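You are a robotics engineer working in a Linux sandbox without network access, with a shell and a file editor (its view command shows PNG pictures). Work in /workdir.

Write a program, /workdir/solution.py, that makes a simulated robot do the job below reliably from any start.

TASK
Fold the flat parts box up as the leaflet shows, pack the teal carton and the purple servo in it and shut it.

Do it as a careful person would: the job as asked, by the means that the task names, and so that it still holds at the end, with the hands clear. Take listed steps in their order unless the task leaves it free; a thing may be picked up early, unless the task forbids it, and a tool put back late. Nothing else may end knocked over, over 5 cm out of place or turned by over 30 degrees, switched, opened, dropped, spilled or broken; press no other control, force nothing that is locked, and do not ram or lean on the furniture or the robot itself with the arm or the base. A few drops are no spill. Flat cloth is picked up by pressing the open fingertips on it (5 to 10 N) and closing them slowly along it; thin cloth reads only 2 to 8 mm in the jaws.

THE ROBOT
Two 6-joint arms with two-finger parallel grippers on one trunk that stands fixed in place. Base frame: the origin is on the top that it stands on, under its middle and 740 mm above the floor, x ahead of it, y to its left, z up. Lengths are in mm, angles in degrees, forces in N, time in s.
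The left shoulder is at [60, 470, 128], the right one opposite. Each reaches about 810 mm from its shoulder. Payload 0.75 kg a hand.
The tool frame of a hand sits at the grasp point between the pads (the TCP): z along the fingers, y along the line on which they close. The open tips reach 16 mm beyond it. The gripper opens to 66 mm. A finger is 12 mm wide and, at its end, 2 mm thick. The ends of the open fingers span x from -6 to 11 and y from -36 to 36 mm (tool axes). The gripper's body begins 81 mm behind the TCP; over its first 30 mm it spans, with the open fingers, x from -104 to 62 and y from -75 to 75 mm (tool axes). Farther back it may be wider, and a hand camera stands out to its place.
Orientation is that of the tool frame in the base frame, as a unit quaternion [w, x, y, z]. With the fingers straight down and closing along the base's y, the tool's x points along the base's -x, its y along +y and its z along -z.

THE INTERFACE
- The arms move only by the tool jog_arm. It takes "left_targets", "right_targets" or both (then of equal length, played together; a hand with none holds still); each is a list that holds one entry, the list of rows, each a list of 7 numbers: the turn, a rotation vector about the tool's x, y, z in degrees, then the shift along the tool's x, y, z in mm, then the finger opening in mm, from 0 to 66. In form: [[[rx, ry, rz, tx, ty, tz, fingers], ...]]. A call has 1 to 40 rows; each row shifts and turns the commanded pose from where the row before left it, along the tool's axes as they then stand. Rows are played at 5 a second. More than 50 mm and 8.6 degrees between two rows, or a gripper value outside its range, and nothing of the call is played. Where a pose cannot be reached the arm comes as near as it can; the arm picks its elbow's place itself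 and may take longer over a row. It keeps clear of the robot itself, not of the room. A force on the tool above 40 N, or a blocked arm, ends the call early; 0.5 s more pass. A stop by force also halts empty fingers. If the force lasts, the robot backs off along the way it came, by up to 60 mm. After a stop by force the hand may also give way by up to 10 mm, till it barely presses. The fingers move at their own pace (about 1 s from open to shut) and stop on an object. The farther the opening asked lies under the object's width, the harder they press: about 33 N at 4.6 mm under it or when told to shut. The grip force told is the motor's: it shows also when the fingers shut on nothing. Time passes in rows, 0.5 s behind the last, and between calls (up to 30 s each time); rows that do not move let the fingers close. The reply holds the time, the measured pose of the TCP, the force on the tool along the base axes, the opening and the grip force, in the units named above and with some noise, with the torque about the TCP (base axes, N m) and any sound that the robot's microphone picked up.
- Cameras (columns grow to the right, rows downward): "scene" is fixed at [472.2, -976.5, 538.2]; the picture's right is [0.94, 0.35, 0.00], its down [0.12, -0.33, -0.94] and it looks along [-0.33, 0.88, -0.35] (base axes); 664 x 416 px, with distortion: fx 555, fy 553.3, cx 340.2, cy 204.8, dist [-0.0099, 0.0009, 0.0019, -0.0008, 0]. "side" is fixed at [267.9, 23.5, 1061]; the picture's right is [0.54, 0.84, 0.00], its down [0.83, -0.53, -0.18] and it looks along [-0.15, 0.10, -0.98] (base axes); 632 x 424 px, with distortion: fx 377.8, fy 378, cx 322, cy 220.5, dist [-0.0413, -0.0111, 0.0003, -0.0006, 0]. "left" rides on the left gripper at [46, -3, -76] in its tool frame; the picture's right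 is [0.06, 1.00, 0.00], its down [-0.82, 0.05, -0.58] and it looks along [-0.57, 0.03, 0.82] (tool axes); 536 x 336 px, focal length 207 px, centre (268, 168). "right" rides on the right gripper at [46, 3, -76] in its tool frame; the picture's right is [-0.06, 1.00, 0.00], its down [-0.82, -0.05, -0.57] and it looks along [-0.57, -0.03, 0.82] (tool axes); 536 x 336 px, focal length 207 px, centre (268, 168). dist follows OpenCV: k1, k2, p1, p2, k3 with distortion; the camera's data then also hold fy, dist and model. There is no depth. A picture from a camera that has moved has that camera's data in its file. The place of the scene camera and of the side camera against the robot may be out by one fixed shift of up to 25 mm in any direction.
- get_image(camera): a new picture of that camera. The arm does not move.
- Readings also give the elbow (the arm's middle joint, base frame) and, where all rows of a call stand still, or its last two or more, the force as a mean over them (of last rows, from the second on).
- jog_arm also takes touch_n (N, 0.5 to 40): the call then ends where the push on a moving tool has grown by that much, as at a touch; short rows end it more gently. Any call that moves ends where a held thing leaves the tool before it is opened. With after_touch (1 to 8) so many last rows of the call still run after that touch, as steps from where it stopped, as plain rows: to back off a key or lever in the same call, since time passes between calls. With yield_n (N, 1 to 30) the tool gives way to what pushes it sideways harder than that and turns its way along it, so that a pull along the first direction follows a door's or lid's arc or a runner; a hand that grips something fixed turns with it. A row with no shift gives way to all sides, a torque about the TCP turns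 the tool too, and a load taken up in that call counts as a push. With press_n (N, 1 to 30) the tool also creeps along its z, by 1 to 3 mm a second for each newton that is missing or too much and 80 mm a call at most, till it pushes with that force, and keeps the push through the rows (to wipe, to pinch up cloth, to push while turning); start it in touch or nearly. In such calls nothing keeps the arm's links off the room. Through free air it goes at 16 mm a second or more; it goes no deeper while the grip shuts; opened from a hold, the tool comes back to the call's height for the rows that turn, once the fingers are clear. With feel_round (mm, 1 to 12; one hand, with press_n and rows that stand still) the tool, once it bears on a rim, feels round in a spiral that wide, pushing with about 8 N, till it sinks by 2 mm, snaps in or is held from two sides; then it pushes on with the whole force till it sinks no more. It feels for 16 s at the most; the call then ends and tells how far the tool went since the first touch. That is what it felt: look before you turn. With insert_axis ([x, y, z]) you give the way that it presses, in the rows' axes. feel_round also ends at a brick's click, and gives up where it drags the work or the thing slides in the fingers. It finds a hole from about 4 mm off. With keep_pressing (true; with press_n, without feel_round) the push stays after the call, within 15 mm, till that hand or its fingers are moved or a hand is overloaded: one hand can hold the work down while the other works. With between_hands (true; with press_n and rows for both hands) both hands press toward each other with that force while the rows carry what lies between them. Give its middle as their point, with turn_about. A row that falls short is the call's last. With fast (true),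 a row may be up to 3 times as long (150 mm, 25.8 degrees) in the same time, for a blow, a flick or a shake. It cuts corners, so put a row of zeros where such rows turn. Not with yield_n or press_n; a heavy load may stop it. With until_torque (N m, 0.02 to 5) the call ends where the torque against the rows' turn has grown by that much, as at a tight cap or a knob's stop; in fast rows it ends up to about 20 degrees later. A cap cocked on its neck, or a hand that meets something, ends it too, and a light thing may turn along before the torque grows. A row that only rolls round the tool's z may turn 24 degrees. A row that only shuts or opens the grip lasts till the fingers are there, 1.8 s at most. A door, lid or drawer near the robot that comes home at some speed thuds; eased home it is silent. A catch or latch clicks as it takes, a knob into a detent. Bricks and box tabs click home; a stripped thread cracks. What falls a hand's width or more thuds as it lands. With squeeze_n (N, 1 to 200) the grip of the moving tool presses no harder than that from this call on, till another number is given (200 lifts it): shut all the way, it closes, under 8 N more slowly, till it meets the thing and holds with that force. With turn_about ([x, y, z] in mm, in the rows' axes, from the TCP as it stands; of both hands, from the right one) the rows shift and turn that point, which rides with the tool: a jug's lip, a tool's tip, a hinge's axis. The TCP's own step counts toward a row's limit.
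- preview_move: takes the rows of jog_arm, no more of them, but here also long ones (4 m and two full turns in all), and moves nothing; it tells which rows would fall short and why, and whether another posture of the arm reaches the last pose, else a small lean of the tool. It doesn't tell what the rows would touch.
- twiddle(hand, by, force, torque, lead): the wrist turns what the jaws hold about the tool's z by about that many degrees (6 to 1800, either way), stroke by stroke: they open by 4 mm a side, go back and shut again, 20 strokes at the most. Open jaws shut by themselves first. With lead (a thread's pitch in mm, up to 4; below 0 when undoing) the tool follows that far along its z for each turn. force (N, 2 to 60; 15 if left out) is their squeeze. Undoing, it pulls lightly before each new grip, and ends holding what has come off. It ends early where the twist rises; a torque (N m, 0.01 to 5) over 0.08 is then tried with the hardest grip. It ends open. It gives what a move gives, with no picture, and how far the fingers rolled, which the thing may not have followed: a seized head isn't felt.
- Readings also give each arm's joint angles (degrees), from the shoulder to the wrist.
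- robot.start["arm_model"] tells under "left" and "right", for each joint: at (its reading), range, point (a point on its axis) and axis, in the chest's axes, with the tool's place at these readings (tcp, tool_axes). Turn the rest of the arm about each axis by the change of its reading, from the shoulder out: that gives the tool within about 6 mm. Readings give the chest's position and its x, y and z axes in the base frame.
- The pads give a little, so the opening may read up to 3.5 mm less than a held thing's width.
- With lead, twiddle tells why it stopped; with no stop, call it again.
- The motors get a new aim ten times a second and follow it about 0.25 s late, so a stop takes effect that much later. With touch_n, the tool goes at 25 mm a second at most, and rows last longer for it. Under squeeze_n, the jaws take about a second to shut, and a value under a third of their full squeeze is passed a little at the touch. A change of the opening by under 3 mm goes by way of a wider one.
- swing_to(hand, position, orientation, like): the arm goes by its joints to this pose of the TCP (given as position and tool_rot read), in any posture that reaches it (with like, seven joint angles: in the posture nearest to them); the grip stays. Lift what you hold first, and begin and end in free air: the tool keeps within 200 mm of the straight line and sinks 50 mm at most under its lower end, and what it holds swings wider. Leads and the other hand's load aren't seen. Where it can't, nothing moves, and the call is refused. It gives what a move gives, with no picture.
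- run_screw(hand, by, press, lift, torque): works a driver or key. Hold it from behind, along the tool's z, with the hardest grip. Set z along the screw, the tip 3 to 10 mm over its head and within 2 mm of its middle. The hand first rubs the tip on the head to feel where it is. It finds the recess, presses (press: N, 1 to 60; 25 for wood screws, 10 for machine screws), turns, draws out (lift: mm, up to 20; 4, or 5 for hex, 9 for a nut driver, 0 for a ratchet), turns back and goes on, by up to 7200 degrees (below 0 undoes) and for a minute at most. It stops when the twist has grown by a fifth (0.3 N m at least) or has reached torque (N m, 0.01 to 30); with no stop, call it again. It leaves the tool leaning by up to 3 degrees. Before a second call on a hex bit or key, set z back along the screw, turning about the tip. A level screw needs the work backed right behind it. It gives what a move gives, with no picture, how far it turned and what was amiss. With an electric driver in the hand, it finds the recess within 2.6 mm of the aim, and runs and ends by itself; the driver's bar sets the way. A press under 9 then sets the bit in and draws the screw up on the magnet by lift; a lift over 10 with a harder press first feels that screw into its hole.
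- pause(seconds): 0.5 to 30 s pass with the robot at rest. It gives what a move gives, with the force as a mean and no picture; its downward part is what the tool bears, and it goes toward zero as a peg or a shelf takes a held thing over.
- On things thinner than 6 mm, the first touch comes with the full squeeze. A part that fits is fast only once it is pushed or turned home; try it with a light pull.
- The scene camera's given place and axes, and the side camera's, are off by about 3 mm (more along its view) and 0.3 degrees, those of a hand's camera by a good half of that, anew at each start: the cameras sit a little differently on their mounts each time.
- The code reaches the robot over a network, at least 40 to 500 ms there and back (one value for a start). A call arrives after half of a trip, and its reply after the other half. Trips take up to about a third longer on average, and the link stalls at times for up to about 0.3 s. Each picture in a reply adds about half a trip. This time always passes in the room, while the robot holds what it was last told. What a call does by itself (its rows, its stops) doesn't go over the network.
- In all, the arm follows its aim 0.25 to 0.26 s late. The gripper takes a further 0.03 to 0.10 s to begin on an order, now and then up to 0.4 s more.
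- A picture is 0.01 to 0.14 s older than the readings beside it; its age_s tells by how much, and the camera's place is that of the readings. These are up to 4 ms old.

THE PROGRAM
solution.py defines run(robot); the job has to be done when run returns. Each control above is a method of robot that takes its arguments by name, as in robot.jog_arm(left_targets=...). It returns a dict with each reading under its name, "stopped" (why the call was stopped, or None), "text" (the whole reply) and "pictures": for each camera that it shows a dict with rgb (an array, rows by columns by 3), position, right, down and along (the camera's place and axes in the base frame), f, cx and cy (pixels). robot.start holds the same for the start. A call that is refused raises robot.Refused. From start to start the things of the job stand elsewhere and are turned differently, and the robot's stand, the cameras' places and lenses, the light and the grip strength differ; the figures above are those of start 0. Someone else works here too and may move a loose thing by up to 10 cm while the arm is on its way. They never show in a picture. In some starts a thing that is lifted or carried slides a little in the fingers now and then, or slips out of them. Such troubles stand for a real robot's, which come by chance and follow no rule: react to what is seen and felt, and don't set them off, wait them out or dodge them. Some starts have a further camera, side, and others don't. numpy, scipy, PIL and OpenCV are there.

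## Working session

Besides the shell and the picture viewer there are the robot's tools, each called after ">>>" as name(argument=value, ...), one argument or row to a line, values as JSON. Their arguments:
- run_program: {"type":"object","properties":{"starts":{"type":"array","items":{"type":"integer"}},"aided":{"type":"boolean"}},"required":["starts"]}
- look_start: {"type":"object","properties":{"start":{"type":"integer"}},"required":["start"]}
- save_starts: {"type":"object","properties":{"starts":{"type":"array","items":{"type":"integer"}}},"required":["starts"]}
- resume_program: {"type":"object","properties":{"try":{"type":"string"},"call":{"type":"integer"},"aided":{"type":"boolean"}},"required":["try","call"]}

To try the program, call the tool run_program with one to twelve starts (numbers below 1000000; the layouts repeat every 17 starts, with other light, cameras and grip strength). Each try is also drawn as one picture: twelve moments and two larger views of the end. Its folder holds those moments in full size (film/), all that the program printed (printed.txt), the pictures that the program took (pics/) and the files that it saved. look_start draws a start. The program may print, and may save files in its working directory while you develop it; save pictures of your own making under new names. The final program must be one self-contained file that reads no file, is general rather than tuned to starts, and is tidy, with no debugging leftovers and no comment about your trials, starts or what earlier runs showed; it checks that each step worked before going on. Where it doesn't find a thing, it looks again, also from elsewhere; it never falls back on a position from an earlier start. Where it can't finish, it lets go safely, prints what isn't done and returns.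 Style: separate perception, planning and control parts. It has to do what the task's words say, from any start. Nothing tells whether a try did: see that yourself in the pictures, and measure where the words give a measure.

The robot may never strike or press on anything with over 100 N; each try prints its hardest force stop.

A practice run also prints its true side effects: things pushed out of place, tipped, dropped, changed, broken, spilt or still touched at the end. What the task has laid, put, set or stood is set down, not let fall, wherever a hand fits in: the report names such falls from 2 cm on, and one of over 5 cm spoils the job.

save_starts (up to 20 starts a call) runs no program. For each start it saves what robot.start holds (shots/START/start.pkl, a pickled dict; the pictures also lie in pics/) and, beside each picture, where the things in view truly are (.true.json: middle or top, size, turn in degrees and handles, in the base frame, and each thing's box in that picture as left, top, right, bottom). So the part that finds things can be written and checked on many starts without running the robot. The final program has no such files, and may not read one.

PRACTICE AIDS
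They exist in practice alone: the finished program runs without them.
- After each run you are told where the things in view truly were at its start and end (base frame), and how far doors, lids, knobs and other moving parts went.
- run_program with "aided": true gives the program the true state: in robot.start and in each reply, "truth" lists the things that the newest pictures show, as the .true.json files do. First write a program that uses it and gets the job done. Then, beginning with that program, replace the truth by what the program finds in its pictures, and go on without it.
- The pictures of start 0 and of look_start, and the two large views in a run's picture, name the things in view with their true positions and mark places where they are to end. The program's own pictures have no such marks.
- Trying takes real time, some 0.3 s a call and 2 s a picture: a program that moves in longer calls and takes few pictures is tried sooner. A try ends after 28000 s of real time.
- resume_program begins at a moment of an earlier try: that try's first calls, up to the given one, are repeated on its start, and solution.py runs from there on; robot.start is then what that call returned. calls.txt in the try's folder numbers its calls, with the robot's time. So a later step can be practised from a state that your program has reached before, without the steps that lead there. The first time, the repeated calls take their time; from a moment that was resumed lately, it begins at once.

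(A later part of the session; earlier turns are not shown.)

```bash
cd /workdir; cat solution.py; wc -l src/*.py; cat dev/hook.py; cat dev/lib.py; cat dev/L
```

```text
exec(open('/workdir/dev/hook.py').read())
def run(robot):
    G['maxfails']=12; G['quiet']=1
    j=begin(robot)
    stages(j,*span()); peek(j,'scene')
   91 src/a_geometry.py
  107 src/b_model.py
  438 src/c_tracker.py
   71 src/d_items.py
  214 src/m_control.py
  212 src/p_plan.py
  200 src/q_pack.py
  344 src/r_fold.py
  227 src/s_lid.py
   42 src/t_job.py
 1946 total
exec(open('/workdir/dev/lib.py').read())
import builtins,copy
_lf=open('log.txt','a')
def log(*a): builtins.print(*a,file=_lf,flush=True)
def ii(v): return '('+' '.join('%.0f'%a for a in v)+')'
class Counter:
    def __init__(s,r,n=0): s.r=r; s.n=n; s.last=None; s.Refused=r.Refused; s.start=r.start
    def __getattr__(s,k):
        f=getattr(s.r,k)
        def g(**kw):
            s.n+=1; s.last=f(**kw)
            if s.last.get('stopped'): log(f'   !{s.n}',s.last['stopped'][:60])
            for l in s.last['text'].split('\n'):
                if any(w in l.lower() for w in('sound','click','heard','thud')): log('   SOUND',l[:100])
            return s.last
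        return g
G={'job':None,'k':0,'shot':None}
_move=Arms.move
def move(self,hand,poses,**kw):
    ok=_move(self,hand,poses,**kw); r=self.reading; j=G['job']
    fr=sys._getframe(1)
    while fr.f_code.co_name in("press","follow","travel","settle","carry"): fr=fr.f_back
    who=fr.f_code.co_name+str(fr.f_lineno)
    extra=[l[:110] for l in r['text'].split('\n') if not l.startswith(('time','left_','right_','chest','left joints','right joints','stopped in','stops so far'))]
    quiet=G.get('quiet') or fr.f_code.co_name in('travel','settle','lift','hold')+G.get('mute',())
    if not quiet or not ok or extra:
        B=j.tracker.box(); lag=(tool_frame(r,hand).origin-self.aim[hand].origin)@B.axes
        log(f"#{self.robot.n} {who} {'N' if hand==j.near else 'F'} {ii(j.tip(hand))} lag{ii(lag)} F{ii(self.force(hand)@B.axes)} g{self.opening(hand):.0f}", '' if ok else 'q'+ii(np.array(r[hand+'_joint angles'])[[0,1,3,4,5,6]]),(r['stopped'] or '')[:70],*extra)
    if not ok:
        G['fails']=G.get('fails',0)+1
        if G['fails']>G.get('maxfails',1): raise RuntimeError('dev: too many failed moves')
    return ok
Arms.move=move
_shot=Arms.shot
def shot(self,hand):
    s=_shot(self,hand); G['k']+=1; r=self.robot.last; s.truth=r.get('truth'); s.k=G['k']
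    pickle.dump(dict(cam=hand,pic=r['pictures'][hand],truth=s.truth,r={k:v for k,v in self.reading.items() if k not in('pictures','text')},prior=(self.tracker.state.copy(),self.tracker.covariance.copy()),votes=copy.deepcopy(self.tracker.votes),cov=list(self.tracker.covered),me=list(self.mount_errors[hand])),open(f"shot{G['k']:03d}.pkl",'wb'))
    return s
Arms.shot=shot
_correct=Tracker.correct
def correct(self,s,*a,**k):
    before=self.state.copy(); opened=list(self.votes); ok=_correct(self,s,*a,**k); b,ang=truth_of(s.truth); st=self.state
    cv2.imwrite(f"ov{s.k:03d}.jpg",overlay(self,s))
    if G.get('cheat',0)>1 and b and norm(st[:2]-b['centre'][:2])>8: log('  CHEATPOS',ii(st[[0,1,5]])); self.state[:2]=b['centre'][:2]; self.state[self.ERROR[s.hand][:3]]=before[self.ERROR[s.hand][:3]]
    old=G.setdefault('ang',{}); txt=[]
    for n in NAMES[1:]:
        e=self.angle(n); t=ang.get(n)
        if t is None:
            if abs(e-old.get(n,0))>2.5: txt.append(f"{short(n)}~{e:.0f}"); old[n]=e
        elif abs(t-old.get(n,0))>2.5 or abs(t-e)>4 or n in opened:
            txt.append(f"{short(n)}={t:.0f}/{e:.0f}"+(f"[{self.margins.get(n,0):.0f}]" if n in opened else '')); old[n]=t
        if t is not None:
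            G.setdefault('true',{})[n]=t
            if G.get('cheat') and n not in self.votes and abs(t-e)>G.get('tol',6): self.assume([18+NAMES.index(n)],t,2)
    if not(G.get('quiet') and ok and not txt): log(f"  L{s.k}{s.hand[0]} {'' if ok else 'LOST'} {self.quality[0]:.0f}/{self.quality[1]} {ii(st[[0,1,5]])}",('T'+ii([*b['centre'][:2],b['yaw']])+(f" tilt{b['tilt']}" if b['tilt'] else '')) if b else '',*txt)
    return ok
Tracker.correct=correct
def peek(j,*cams):
    for c in cams:
        r=j.arms.robot.get_image(camera=c); b,ang=truth_of(r.get('truth'))
        log('  peek',c,b and (ii([*b['centre'],b['yaw']]),b['tilt']),*[f"{short(n)}={t:.0f}" for n,t in ang.items() if abs(t)>1])
def begin(robot,resume=None):
    if resume:
        d=pickle.load(open(glob.glob('/workdir/runs/'+resume[0]+'*')[0]+f'/state_{resume[1]}.pkl','rb'))
        c=Counter(robot,d['n']); r=c.pause(seconds=.5); j=Job(c,r); j.__dict__.update(d['job']); j.sightings={a:Sighting(*b) for a,b in j.sightings.items()}; j.tracker.covered=d.get('cov',[])
        j.tracker.state,j.tracker.covariance=d['T']; j.arms.asked=d['asked']; j.arms.mount_errors=d['me']; j.arms.pressing=d.get('pressing',{j.far:25})
        for h in HANDS: j.arms.aim[h]=Frame(*d['aim'][h])
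    else:
        c=Counter(robot); j=Job(c,robot.start)
    G['job']=j; return j
def from_truth(j):
    b,_=truth_of(j.arms.robot.start['truth']); j.tracker.place_box(*b['centre'][:2],b['yaw'],4,2)
    j.lane=np.sign(b['centre'][1]); j.near,j.far=HANDS if j.lane>0 else HANDS[::-1]
    g=j.arms.goal(j.far); j.arms.move(j.far,[Pose(Frame(g.axes,vec(220,-j.lane*260,220)))],free=True)
def stages(j,*names):
    for n in names:
        a=j.arms; log(f"== {n} call {a.robot.n} t{a.reading['time']:.0f}")
        pickle.dump(dict(n=a.robot.n,job={k:({a:tuple(b) for a,b in v.items()} if k=='sightings' else v) for k,v in j.__dict__.items() if k not in('arms','tracker')},T=(j.tracker.state,j.tracker.covariance),cov=j.tracker.covered,asked=a.asked,me=a.mount_errors,pressing=a.pressing,aim={h:tuple(a.aim[h]) for h in HANDS}),open(f'state_{n}.pkl','wb'))
        if n=='end': break
        try: getattr(j,n)()
        except Unfinished as e: log('UNFINISHED',e); break

_measure=Job.measure
def measure(self,hand,name,*a,**k):
    e=_measure(self,hand,name,*a,**k); t=G.get('true',{}).get(name)
    if G.get('cheat') and t is not None and abs(t-e)>6:
        log('  CHEAT',short(name),round(e),t); self.tracker.expect(name,t,2); e=t
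    return e
Job.measure=measure

def true_angle(j,name,cam='scene'):
    r=j.arms.robot.get_image(camera=cam); return truth_of(r.get('truth'))[1].get(name)

def dev(self,hand): now(self,hand)
Job.dev=dev

_pick=Job.pick_up_edge
def pick(self,*a,**k):
    r=_pick(self,*a,**k); log(f'  picked {r:.0f}'); return r
Job.pick_up_edge=pick

def resync(j):
    A={}; B=None
    for c in('scene','left','right'):
        b,ang=truth_of(j.arms.robot.get_image(camera=c).get('truth')); A.update(ang); B=b or B
    j.tracker.place_box(*B['centre'][:2],B['yaw'],3,1)
    for n,t in A.items(): j.tracker.assume([18+NAMES.index(n)],t,2)
    G['ang']=dict(A); G['nowang']=dict(A)
    log('  resync',ii([*B['centre'],B['yaw']]),*[f"{short(n)}={t:.0f}" for n,t in A.items() if abs(t)>1])
def now(j,cam='scene'):
    b,ang=truth_of(j.arms.robot.get_image(camera=cam).get('truth')); old=G.setdefault('nowang',{})
    log('  now',b and 'T'+ii([*b['centre'],b['yaw'],b['tilt']]),*[f"{short(n)}={t:.0f}" for n,t in ang.items() if abs(t-old.get(n,0))>1.5]); old.update(ang)
    return b,ang
def reaim(j):
    for h in HANDS: j.arms.aim[h]=tool_frame(j.arms.reading,h)
def ee(j,txt,hand=None,names=(('side',-1),('side',1),('ear',-1,-1),('ear',1,-1),'front','top','inner')):
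    hand=hand or j.far; a=j.arms; B=j.tracker.box()
    b,ang=truth_of(a.robot.get_image(camera=hand).get('truth'))
    log(txt,'t%.0f'%a.reading['time'],*[f"{short(n)}={ang[n]:.0f}" for n in names if n in ang],ii(j.tip(hand)),'F'+ii(a.force(hand)@B.axes),'g%.0f'%a.opening(hand),'lean'+ii(np.degrees(np.arcsin(-(B.axes.T@a.tool(hand).axes[:,2])[:2]))),b and 'T'+ii([*b['centre'],b['yaw'],b['tilt']]))

def true_item(shot,item):
    return [ii([*t['centre'],t['yaw'],t['tilt']]) for t in (shot.truth or []) if t['name']==item.name]
def dev(self,hand):
    fr=sys._getframe(1); n=fr.f_code.co_name
    names=('back','lid','flap',('wing',-1),('wing',1)) if n in vars(Closing) else (('side',-1),('side',1),('ear',-1,-1),('ear',1,-1),'front','top','inner') if n!='fold_ear' else (('side',fr.f_locals['s']),fr.f_locals['name'])
    ee(self,'  >'+n[:6]+str(fr.f_lineno),hand,names)
Job.dev=dev
ALL=['survey','clear_work_place','fold_sides','fold_back_ears','fold_front_ears','fold_front','advance','tuck_inner_wall','tip_tray','raise_back_wall','fold_wings','pack','bend_flap','lower_lid','tuck_flap','shut_lid']
def span(a='survey',b='shut_lid'): return ALL[ALL.index(a):ALL.index(b)+1]+['end']
def true_box():
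    b,_=truth_of(G['job'].arms.robot.last.get('truth')); return b and 'T'+ii([*b['centre'][:2],b['yaw']])
import glob,pickle,sys,time,os
os.environ['OPENBLAS_NUM_THREADS']='1'
exec(compile(''.join(open(f).read() for f in sorted(glob.glob('/workdir/src/[a-z]_*.py'))),'/workdir/tmp/built.py','exec'))
open('/workdir/tmp/built.py','w').write(''.join(open(f).read() for f in sorted(glob.glob('/workdir/src/[a-z]_*.py'))))
np.set_printoptions(precision=1,suppress=True,linewidth=200)
TN={'front wall':'front','wall top':'top','inner wall':'inner','back wall':'back','lid':'lid','lid flap':'flap'}
for s_,w_ in((-1,'left'),(1,'right')):
    TN[w_+' side']=('side',s_); TN[w_+' lid wing']=('wing',s_); TN[w_+' front ear']=('ear',s_,-1); TN[w_+' back ear']=('ear',s_,1)
def short(n): return n if isinstance(n,str) else n[0][0]+''.join('+' if a>0 else '-' for a in n[1:])
def truth_of(tr):
    b=None; a={}
    for t in tr or []:
        n=t['name'].replace('flat parts box','').strip()
        if n=='': b=t
        elif n in TN: a[TN[n]]=t['now']
    return b,a
def overlay(T,shot,state=None,k=2):
    st=T.state if state is None else state
    im=cv2.resize(shot.rgb[...,::-1],None,fx=k,fy=k); f=T.match(shot,st,np.arange(len(EDGES.panel)),4)
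    cs,_=cv2.findContours(cv2.resize((~shot.free).astype(np.uint8),None,fx=k,fy=k),cv2.RETR_LIST,cv2.CHAIN_APPROX_SIMPLE); cv2.drawContours(im,cs,-1,(255,128,0),1)
    if f:
        o,s,v=T.peaks(f)
        for p,a,b in zip(f.pixels,s,v):
            if b: cv2.circle(im,tuple((p*k).astype(int)),3,(0,200,0) if a>.42 else(0,0,255),-1)
    return im
def sheet(ims,cols=3,W=600,name='/workdir/tmp/m.png'):
    ims=[cv2.resize(a,(W,int(W*ims[0].shape[0]/ims[0].shape[1])),interpolation=cv2.INTER_AREA) for a in ims]
    while len(ims)%cols: ims.append(ims[0]*0)
    cv2.imwrite(name,np.vstack([np.hstack(ims[i:i+cols]) for i in range(0,len(ims),cols)]))
#!/bin/bash
n=$(ls -d /workdir/runs/* | tail -1 | sed 's/.*runs\///; s/_.*//')
for r in /workdir/runs/${1:-$n}_*; do echo $r; sed 's/  */ /g; s/\[ /[/g' $r/log.txt | cut -c1-${W:-230}; tail -1 $r/calls.txt; done
```

```bash
cd /workdir; cat src/a_geometry.py src/m_control.py
```

```text
"""Fold the flat parts box, pack the teal carton and the purple servo, and shut the lid.

Parts: geometry, box model, perception, control, planning.
Lengths are in mm, angles in degrees, forces in N.
"""
from collections import namedtuple

import cv2
import numpy as np
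from scipy.ndimage import gaussian_filter1d, minimum_filter1d
from scipy.spatial.transform import Rotation

# ======================================================================================
# Geometry
# ======================================================================================

X, Y, Z = np.eye(3)
HANDS = ("left", "right")
TIP = 15.5  # from the TCP to the fingertips
OPEN = 66.0


class Unfinished(Exception):
    """A step of the job cannot be done."""


class Snag(Unfinished):
    """One attempt at a step went wrong; another may do."""


def vec(*values):
    return np.array(values, float)


def norm(v):
    return float(np.linalg.norm(v))


def unit(v):
    return np.asarray(v, float) / np.linalg.norm(v)


def sin(degrees):
    return np.sin(np.radians(degrees))


def cos(degrees):
    return np.cos(np.radians(degrees))


def heading(v):
    return float(np.degrees(np.arctan2(v[1], v[0])))


def wrap(degrees, period=360.0):
    return (degrees + period / 2) % period - period / 2


def turn(rotation_vector):
    """The rotation matrix of a rotation vector in degrees."""
    return cv2.Rodrigues(np.radians(np.asarray(rotation_vector, float)))[0]


def rotation_vector(matrix):
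    return Rotation.from_matrix(matrix).as_rotvec(degrees=True)


class Frame(namedtuple("Frame", "axes origin")):
    """A rigid placement; calling it maps points from inside it to outside."""

    def __call__(self, points):
        return np.asarray(points, float) @ self.axes.T + self.origin

    def inside(self, points):
        return (np.asarray(points, float) - self.origin) @ self.axes

    def carry(self, inner):
        return Frame(self.axes @ inner.axes, self(inner.origin))

    def relative(self, outer):
        return Frame(self.axes.T @ outer.axes, self.inside(outer.origin))


BASE = Frame(np.eye(3), np.zeros(3))


def tool_frame(reading, hand):
    w, x, y, z = reading[hand + "_tool_rot"]
    return Frame(Rotation.from_quat([x, y, z, w]).as_matrix(), vec(*reading[hand + "_position"]))


# ======================================================================================
# Control
# ======================================================================================

# A true tool frame in the base frame and a finger opening; None keeps the one before.
Pose = namedtuple("Pose", "frame opening", defaults=(None, None))
STILL = Pose()
WRIST, REACH = 200.0, 588.0  # from the wrist to the TCP, and at most to the shoulder


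class Arms:
    """Moves the hands to true poses, allowing for the errors that the tracker has seen."""

    def __init__(self, robot, tracker, reading):
        self.robot, self.tracker, self.reading = robot, tracker, reading
        self.aim = {hand: tool_frame(reading, hand) for hand in HANDS}
        self.asked = {hand: OPEN for hand in HANDS}
        self.last_shot = dict(self.aim)
        self.mount_errors = {hand: [] for hand in HANDS}
        self.pressing = {}
        self.clicks = 0
        self.shoulder = {hand: vec(*robot.start["arm_model"][hand]["point"][1]) + reading["chest position"]
                         for hand in HANDS}

    def tool(self, hand):
        return self.tracker.true_tool(hand, tool_frame(self.reading, hand))

    def goal(self, hand):
        return self.tracker.true_tool(hand, self.aim[hand])

    def opening(self, hand):
        return self.reading[hand + "_gripper_width"]

    def force(self, hand):
        return vec(*self.reading[hand + "_ft_force"])

    def roll(self, hand, frame):
        """How far the wrist is rolled from its middle, where the camera faces the shoulder."""
        home = self.shoulder[hand] - frame(vec(0, 0, -WRIST))
        return wrap(heading(frame.axes[:, 0]) - heading(home))

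    def raised(self, hand, frame, height):
        """The frame at this height, or as high as the arm reaches there."""
        wrist = frame(vec(0, 0, -WRIST)) - self.shoulder[hand]
        spare = np.sqrt(max(0.0, REACH ** 2 - wrist[:2] @ wrist[:2])) - wrist[2]
        return Frame(frame.axes, frame.origin + Z * min(height - frame.origin[2], max(spare, 0.0)))

    def rows(self, hand, poses, step, turn_step):
        """Rows that lead through the poses, and the aim and opening at their end."""
        here, opening, rows = self.aim[hand], self.asked[hand], []
        for pose in poses:
            there = here if pose.frame is None else self.tracker.read_tool(hand, pose.frame)
            wanted = opening if pose.opening is None else float(np.clip(pose.opening, 0, OPEN))
            shift, twist = there.origin - here.origin, rotation_vector(here.axes.T @ there.axes)
            count = int(max(1, np.ceil(norm(shift) / step), np.ceil(norm(twist) / turn_step)))
            for i in range(count):
                axes = here.axes @ turn(twist * i / count)
                rows.append([*map(float, twist / count), *map(float, shift @ axes / count), wanted])
            here, opening = there, wanted
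        return rows, here, opening

    def move(self, hand, poses, step=40.0, turn_step=8.0, free=False, **options):
        """Play the poses; tells whether the hand was neither stopped nor held short."""
        rows, aim, self.asked[hand] = self.rows(hand, poses, step, turn_step)
        for first in range(0, len(rows), 40):
            self.reading = self.robot.jog_arm(**{hand + "_targets": [rows[first:first + 40]]},
                                              **options)
            self.clicks += str(self.reading.get("heard")).count("click")
            if self.reading["stopped"] or "out of reach" in self.reading["text"]:
                self.aim[hand] = tool_frame(self.reading, hand)
                for other in set(self.pressing) - {hand} if self.reading["stopped"] else ():
                    self.press_anew(other)
                return False
        lag = tool_frame(self.reading, hand).origin - aim.origin
        if "press_n" in options:
            axis = aim.axes @ options["insert_axis"]
            aim = Frame(aim.axes, aim.origin + axis * (lag @ axis + 4))
        elif free:
            aim = Frame(aim.axes, aim.origin + 0.4 * lag)
        self.aim[hand] = aim
        return True

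    def is_near(self, hand, frame, distance=25.0):
        offset = frame.relative(self.tool(hand))
        return norm(offset.origin) < distance and norm(rotation_vector(offset.axes)) < 12

    def travel(self, hand, pose, height=130.0):
        """Up, across and down to a pose, rolling the wrist the way that it has room for."""
        there = pose.frame
        for _ in range(2):
            here, top = self.goal(hand), max(height, there.origin[2])
            path = [Pose(self.raised(hand, here, top))] if here.origin[2] < top - 5 else []
            rolled = self.roll(hand, there) - self.roll(hand, here)
            if abs(rolled) > 130:
                halfway = Frame(turn(rolled / 2 * Z) @ here.axes, (here.origin + there.origin) / 2)
                path.append(Pose(self.raised(hand, halfway, top)))
            path += [Pose(self.raised(hand, there, top), pose.opening), pose, STILL]
            if self.move(hand, path, step=48, free=True) or self.is_near(hand, there, 15):
                return
            if "can't take that pose" in self.reading["text"]:
                self.unwind(hand, self.raised(hand, there, top))
        raise Snag(f"the {hand} hand could not get to its place")

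    def unwind(self, hand, frame):
        """Go to a frame by the joints, back into the arm's usual posture."""
        read = self.tracker.read_tool(hand, frame)
        x, y, z, w = map(float, Rotation.from_matrix(read.axes).as_quat())
        like = list(self.reading[hand + "_joint angles"])
        like[4:] = 0.0, 60.0, 0.0
        try:
            self.reading = self.robot.swing_to(hand=hand, position=list(map(float, read.origin)),
                                               orientation=[w, x, y, z], like=like)
        except self.robot.Refused:
            return
        self.aim[hand] = tool_frame(self.reading, hand) if self.reading["stopped"] else read

    def lift(self, hand, height=130.0, opening=None):
        self.pressing.pop(hand, None)
        here = self.goal(hand)
        rise = max(0.0, self.raised(hand, here, height).origin[2] - here.origin[2])
        self.move(hand, [self.shifted(hand, Z * min(rise, 20)), self.shifted(hand, Z * rise, opening)],
                  step=25, free=True)

    def settle(self, hand, pose, tolerance=2.5):
        """Go to a pose in free air and take out what the soft joints leave of the way."""
        done = self.move(hand, [pose], step=25)
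        for _ in range(2):
            lag = self.tool(hand).origin - pose.frame.origin
            if not done or norm(lag) < tolerance:
                break
            self.aim[hand] = Frame(self.aim[hand].axes, self.aim[hand].origin + 0.8 * lag)
            done = self.move(hand, [pose])
        if not done and not self.is_near(hand, pose.frame, 10):
            raise Snag(f"the {hand} hand was held up on its way")

    def follow(self, hand, poses, most=(12, 12, 32), gain=0.7, step=6.0):
        """Go through the poses one by one, leading the soft arm by what it has lagged."""
        lead, most = self.goal(hand).origin - self.tool(hand).origin, vec(*most)
        for pose in poses:
            led = Frame(pose.frame.axes, pose.frame.origin + lead.clip(-most, most))
            done = self.move(hand, [Pose(led, pose.opening)], step=step, turn_step=4)
            lead = (lead.clip(-most, most) + gain * (pose.frame.origin - self.tool(hand).origin)) * done

    def relax(self, hand):
        """Command the place where the hand is, so that it stops pushing."""
        self.move(hand, [Pose(Frame(self.goal(hand).axes, self.tool(hand).origin))], step=15)

    def press(self, hand, newtons, poses, direction=-Z, **options):
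        axis = self.goal(hand).axes.T @ unit(direction)
        return self.move(hand, poses, press_n=newtons, insert_axis=list(map(float, axis)), **options)

    def eased(self, hand, direction):
        """A push downward also shoves the tip away from the shoulder; this one does not."""
        home = unit((self.shoulder[hand] - self.tool(hand).origin) * [1, 1, 0])
        return direction + 0.25 * max(0.0, -direction[2]) * home

    def downward(self, hand):
        return self.eased(hand, -Z)

    def keep_pressing(self, hand, newtons, rows):
        """Press down and stay so; the push is renewed when the other hand's stop ends it."""
        self.pressing.pop(hand, None)
        if rows:
            self.press(hand, 7, [STILL] * rows, self.downward(hand))
        for _ in range(3):
            if not self.press(hand, newtons, [STILL] * 4, self.downward(hand), keep_pressing=True):
                newtons *= 0.75
            elif self.force(hand)[2] > 0.9 * newtons:
                break
        log('   holds', hand, newtons, ii(self.force(hand)))
        self.pressing[hand] = newtons

    def press_anew(self, hand):
        """A stop has ended the hand's push and left it sagging: right it and press again."""
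        axes, newtons = self.goal(hand).axes, self.pressing.pop(hand)
        self.aim[hand] = tool_frame(self.reading, hand)
        self.press(hand, 7, [Pose(Frame(axes, self.tool(hand).origin)), STILL, STILL], self.downward(hand))
        self.keep_pressing(hand, newtons, 0)

    def slide(self, hand, shift):
        """Draw pressing fingertips over the table, leading the soft arm until they are there."""
        def level(v):
            return v * [1, 1, 0]

        def press_towards(step):
            self.press(hand, 6, [self.shifted(hand, step), STILL], self.downward(hand), step=9)

        goal = self.tool(hand)(Z * TIP) + shift
        press_towards(level(self.tool(hand).origin - self.goal(hand).origin) + shift + 6 * unit(shift))
        for _ in range(4):
            rest = level(goal - self.tool(hand)(Z * TIP))
            if norm(rest) < 3.5:
                break
            press_towards(unit(rest) * min(norm(rest) + 2, 12))
        log('   slid', ii(shift[:2]), 'rest', ii(rest[:2]), 'lead', ii(self.goal(hand).origin - self.tool(hand).origin), ii(self.force(hand)))
        press_towards(0.8 * level(self.tool(hand).origin - self.goal(hand).origin))
        return shift - level(goal - self.tool(hand)(Z * TIP))

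    def shifted(self, hand, shift, opening=None):
        goal = self.goal(hand)
        return Pose(Frame(goal.axes, goal.origin + shift), opening)

    def wait(self, seconds):
        self.reading = self.robot.pause(seconds=seconds)

    def shot(self, hand):
        now, before = tool_frame(self.reading, hand), self.last_shot[hand]
        self.tracker.loosen_hand(hand, norm(now.origin - before.origin),
                                 norm(rotation_vector(now.axes.T @ before.axes)))
        self.last_shot[hand] = now
        picture = self.robot.get_image(camera=hand)["pictures"][hand]
        return Shot(hand, picture, self.reading, self.mount_errors[hand])
```

```bash
cd /workdir; cat src/p_plan.py src/t_job.py
```

```text
# ======================================================================================
# Planning
# ======================================================================================


class Bench:
    """Poses and moves that all steps share. The near hand is on the lid's side of the box,
    the far hand on the side of the front wall."""

    def __init__(self, robot, reading):
        self.tracker = Tracker()
        self.arms = Arms(robot, self.tracker, reading)
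        self.near, self.far = HANDS
        self.lane = 1.0  # the sign of y on the near hand's half of the table
        self.sightings = {}
        self.carried = None

    # ---- poses in the box frame

    def axes(self, hand, lean_x=0.0, lean_y=0.0, roll=0.0):
        """Tool axes whose body leans towards +X and +Y; unrolled, it closes along X."""
        home = 1 if hand == self.near else -1
        upright = np.column_stack([home * Y, home * X, -Z])
        return turn([-lean_y, lean_x, 0]) @ turn(roll * Z) @ upright

    def across(self, hand, lean_y=0.0):
        """Tool axes that close along Y, with the gripper's bracket away from the mast."""
        home = 1 if hand == self.near else -1
        return self.axes(hand, 0, lean_y, 90 * home * self.lane)

    def at(self, tip, axes, opening, towards=None, frame=None):
        """The pose that has the fingertips at a point of the box frame: their middle, or
        the one finger that lies in the direction `towards`."""
        finger = 0 if towards is None else np.sign(axes[:, 1] @ towards)
        tool = Frame(axes, np.asarray(tip, float) - axes @ vec(0, finger * opening / 2, TIP))
        return Pose((frame or self.tracker.box()).carry(tool), opening)

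    def view(self, hand, x, y, z=100, lean_y=0.0):
        return lambda: self.at((x, y, z), self.axes(hand, 0, lean_y), OPEN)

    def on_panel(self, name, point, **folds):
        """Where a point of the flat blank lies in the box frame with these folds changed."""
        angles = [folds.get(each, self.tracker.angle(each)) for each in NAMES]
        return panel_frames(angles)[name](point)

    def riding(self, name, tip, axes, opening, folds):
        """A pose that rides on a panel, given in the flat blank, with these folds changed."""
        angles = [folds.get(each, self.tracker.angle(each)) for each in NAMES]
        return self.at(tip, axes, opening, frame=self.tracker.box().carry(panel_frames(angles)[name]))

    def tip(self, hand, towards=None):
        tool = self.tracker.box().relative(self.arms.tool(hand))
        finger = 0 if towards is None else np.sign(tool.axes[:, 1] @ towards)
        return tool(vec(0, finger * self.arms.opening(hand) / 2, TIP))

    def station(self, x, y):
        """A place for the box, with its lid towards the near arm."""
        return Frame(turn((90 - self.lane * 90) * Z), vec(x, self.lane * y, 0))

    def askew(self, station):
        return wrap(heading(station.axes[:, 0]) - self.tracker.state[5])

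    def overview(self, hand, x=130, y=250, z=195):
        """A pose that looks down on the hand's own half of the table."""
        side = 1 if hand == "left" else -1
        axes = turn(side * 8 * X) @ np.column_stack([side * Y, side * X, -Z])
        return self.at((x, side * y, z), axes, OPEN, frame=BASE)

    # ---- looking

    def look(self, hand):
        return self.tracker.correct(self.arms.shot(hand), loose=not self.arms.pressing)

    def look_again(self, hand):
        """The box was not recognised: look from higher up and farther back."""
        back = self.tracker.box().axes @ (Y if hand == self.near else -Y)
        for _ in range(3):
            goal = self.arms.goal(hand)
            higher = self.arms.raised(hand, goal, goal.origin[2] + 45)
            self.arms.move(hand, [Pose(higher), Pose(Frame(goal.axes, higher.origin + 25 * back), OPEN), STILL],
                           free=True)
            self.tracker.loosen_folds(4)
            if self.tracker.correct(self.arms.shot(hand), loose=True):
                return
        raise Snag("the box is not to be seen")

    def hover(self, hand, pose, height=130.0):
        """Go to a pose that depends on where the box is, until a look from there agrees."""
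        lost = False
        for _ in range(4):
            aimed = pose()
            self.arms.travel(hand, aimed, height)
            if not self.look(hand) and not lost:
                lost = True
                self.look_again(hand)
            elif norm(pose().frame.origin - aimed.frame.origin) < 30:
                return
        raise Snag("the box does not stay in one place")

    def measure(self, hand, name, views=()):
        """Look from here, then from other places, until a doubted fold's angle is clear."""
        self.look(hand)
        for view in views:
            if name not in self.tracker.votes:
                break
            self.arms.travel(hand, view(), height=100)
            self.look(hand)
        self.tracker.expect(name, self.tracker.angle(name), 4 if name in self.tracker.votes else 2)
        return self.tracker.angle(name)

    def insist(self, hand, failure, step, *arguments, attempts=3, height=130.0):
        """Repeat a step, which is told the attempt's number, until it reports success."""
        for attempt in range(attempts):
            try:
                if step(*arguments, attempt):
                    return
            except Snag as snag:
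                log('  SNAG', snag)
                if attempt == attempts - 1:
                    raise Unfinished(f"{failure}: {snag}") from snag
                if self.carried:
                    self.set_down()
                self.arms.lift(hand, height, OPEN)
                self.tracker.loosen_box(8, 2)
        raise Unfinished(failure)

    # ---- holding and moving the blank

    def park(self, hand):
        """Back to the hand's own end of the box, out of the other's way."""
        home = 1 if hand == self.near else -1
        self.arms.travel(hand, self.view(hand, 0, 150 if home > 0 else -230, 150, home * 10)())

    def hold(self, hand, x, y, axes, opening, newtons):
        """Press the blank to the table and keep it so."""
        self.hover(hand, lambda: self.at((x, y, 85), axes, OPEN))
        self.arms.move(hand, [self.at((x, y, 80), axes, opening), STILL, STILL,
                              self.at((x, y, 16), axes, opening)], step=20)
        self.arms.keep_pressing(hand, newtons, 7)
        self.tracker.loosen_box(6, 1.5)

    def let_go(self, hand):
        self.arms.lift(hand)
        self.tracker.loosen_box(10, 2)

    def set_down(self):
        """Lower what is held until it bears, then let it go."""
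        hand, arms = self.far, self.arms
        for _ in range(3):
            before = arms.tool(hand).origin[2]
            arms.press(hand, 4, [STILL] * 6, arms.downward(hand))
            if before - arms.tool(hand).origin[2] < 2.5:
                break
        log('  set down', ii(arms.tool(hand)(Z * TIP)), ii(arms.force(hand)))
        arms.relax(hand)
        arms.move(hand, [Pose(None, arms.opening(hand) + 16), STILL, arms.shifted(hand, Z * 30)], step=10)
        self.carried = None
        arms.lift(hand, 115, OPEN)

    def drag(self, hand, station, tolerance=8):
        """Pull the box to a station under the fingertips that hold it."""
        arms, newtons = self.arms, self.arms.pressing[hand]
        shift = (station.origin - self.tracker.box().origin) * [1, 1, 0]
        if norm(shift) > tolerance:
            self.tracker.state[:3] += arms.slide(hand, shift)
            self.tracker.loosen_box(4, 2)
            arms.keep_pressing(hand, newtons, 0)

    def nudge(self, spot, shift):
        """Draw the blank along under one fingertip of the near hand; tells how far it went.
        `shift` is asked for once the hand has had a look."""
        hand, arms = self.near, self.arms

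        def finger(z):
            return self.at((*spot, z), self.axes(hand, -6 * self.lane), OPEN, -self.lane * X)

        self.hover(hand, lambda: finger(90), height=90)
        wanted = shift() * [1, 1, 0]
        if norm(wanted) < 10:
            return 0 * wanted
        arms.move(hand, [finger(14)], step=20)
        arms.press(hand, 6, [STILL] * 6, arms.downward(hand))
        moved = arms.slide(hand, wanted)
        arms.lift(hand, 90)
        return moved

    def slide_box(self, station, pivot):
        """Bring one point of the blank to where it belongs at a station."""
        for _ in range(4):
            moved = self.nudge((-25 * self.lane, 35), lambda: station(pivot) - self.tracker.box()(pivot))
            self.tracker.state[:3] += moved
            self.tracker.loosen_box(min(6, norm(moved)), min(3, norm(moved)))
            if norm((station(pivot) - self.tracker.box()(pivot))[:2]) < 12:
                return
        raise Snag("the blank does not slide to the work place")

    def square(self, station):
        """Turn the blank about the far hand's fingertips until it lies as the station does."""
        tracker, spot = self.tracker, vec(-35 * self.lane, 110, 0)
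        for _ in range(3):
            if abs(self.askew(station)) < 4.5:
                return
            self.arms.keep_pressing(self.far, 7, 0)
            pivot = self.tip(self.far) * [1, 1, 0]
            moved = self.nudge(spot[:2], lambda: (station.axes - tracker.box().axes) @ (spot - pivot))
            lever = tracker.box().axes @ (spot - pivot)
            yaw = tracker.state[5] + wrap(heading(lever + moved) - heading(lever))
            tracker.place_box(*(tracker.box()(pivot) - turn(yaw * Z) @ pivot)[:2], yaw, 8, 3)
            self.hover(self.near, self.view(self.near, 0, 70), height=100)
            log('   squared', ii(tracker.state[[0, 1, 5]]), true_box())


class Job(Packing, Folding, Closing):
    def steps(self):
        return [("find the box and the two items", self.survey),
                ("clear the work place", self.clear_work_place),
                ("fold the sides up", self.fold_sides),
                ("turn the back ears in", self.fold_back_ears),
                ("turn the front ears in", self.fold_front_ears),
                ("raise the front wall", self.fold_front),
                ("square the sides", self.advance),
                ("click the inner wall home", self.tuck_inner_wall),
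                ("crease the back wall", self.tip_tray),
                ("raise the lid", self.raise_back_wall),
                ("fold the lid's wings", self.fold_wings),
                ("pack the carton and the servo", self.pack),
                ("fold the lid's flap", self.bend_flap),
                ("lower the lid", self.lower_lid),
                ("tuck the flap in", self.tuck_flap),
                ("shut the lid", self.shut_lid)]

    def withdraw(self):
        """Set down what is held, let go and get both hands clear."""
        if self.carried:
            self.set_down()
        for hand in HANDS:
            if self.arms.opening(hand) < 20 and hand not in self.arms.pressing:
                self.arms.move(hand, [Pose(None, 30), STILL])
            self.arms.lift(hand, max(170, self.arms.tool(hand).origin[2] + 40))


def run(robot):
    job = Job(robot, robot.start)
    steps = job.steps()
    for number, (title, step) in enumerate(steps):
        try:
            step()
        except (Unfinished, robot.Refused) as trouble:
            job.withdraw()
            print(f"Stopped: {trouble}. Not done:", "; ".join(title for title, _ in steps[number:]))
            return
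        print(f"{job.arms.reading['time']:4.0f} s  done: {title}")
```

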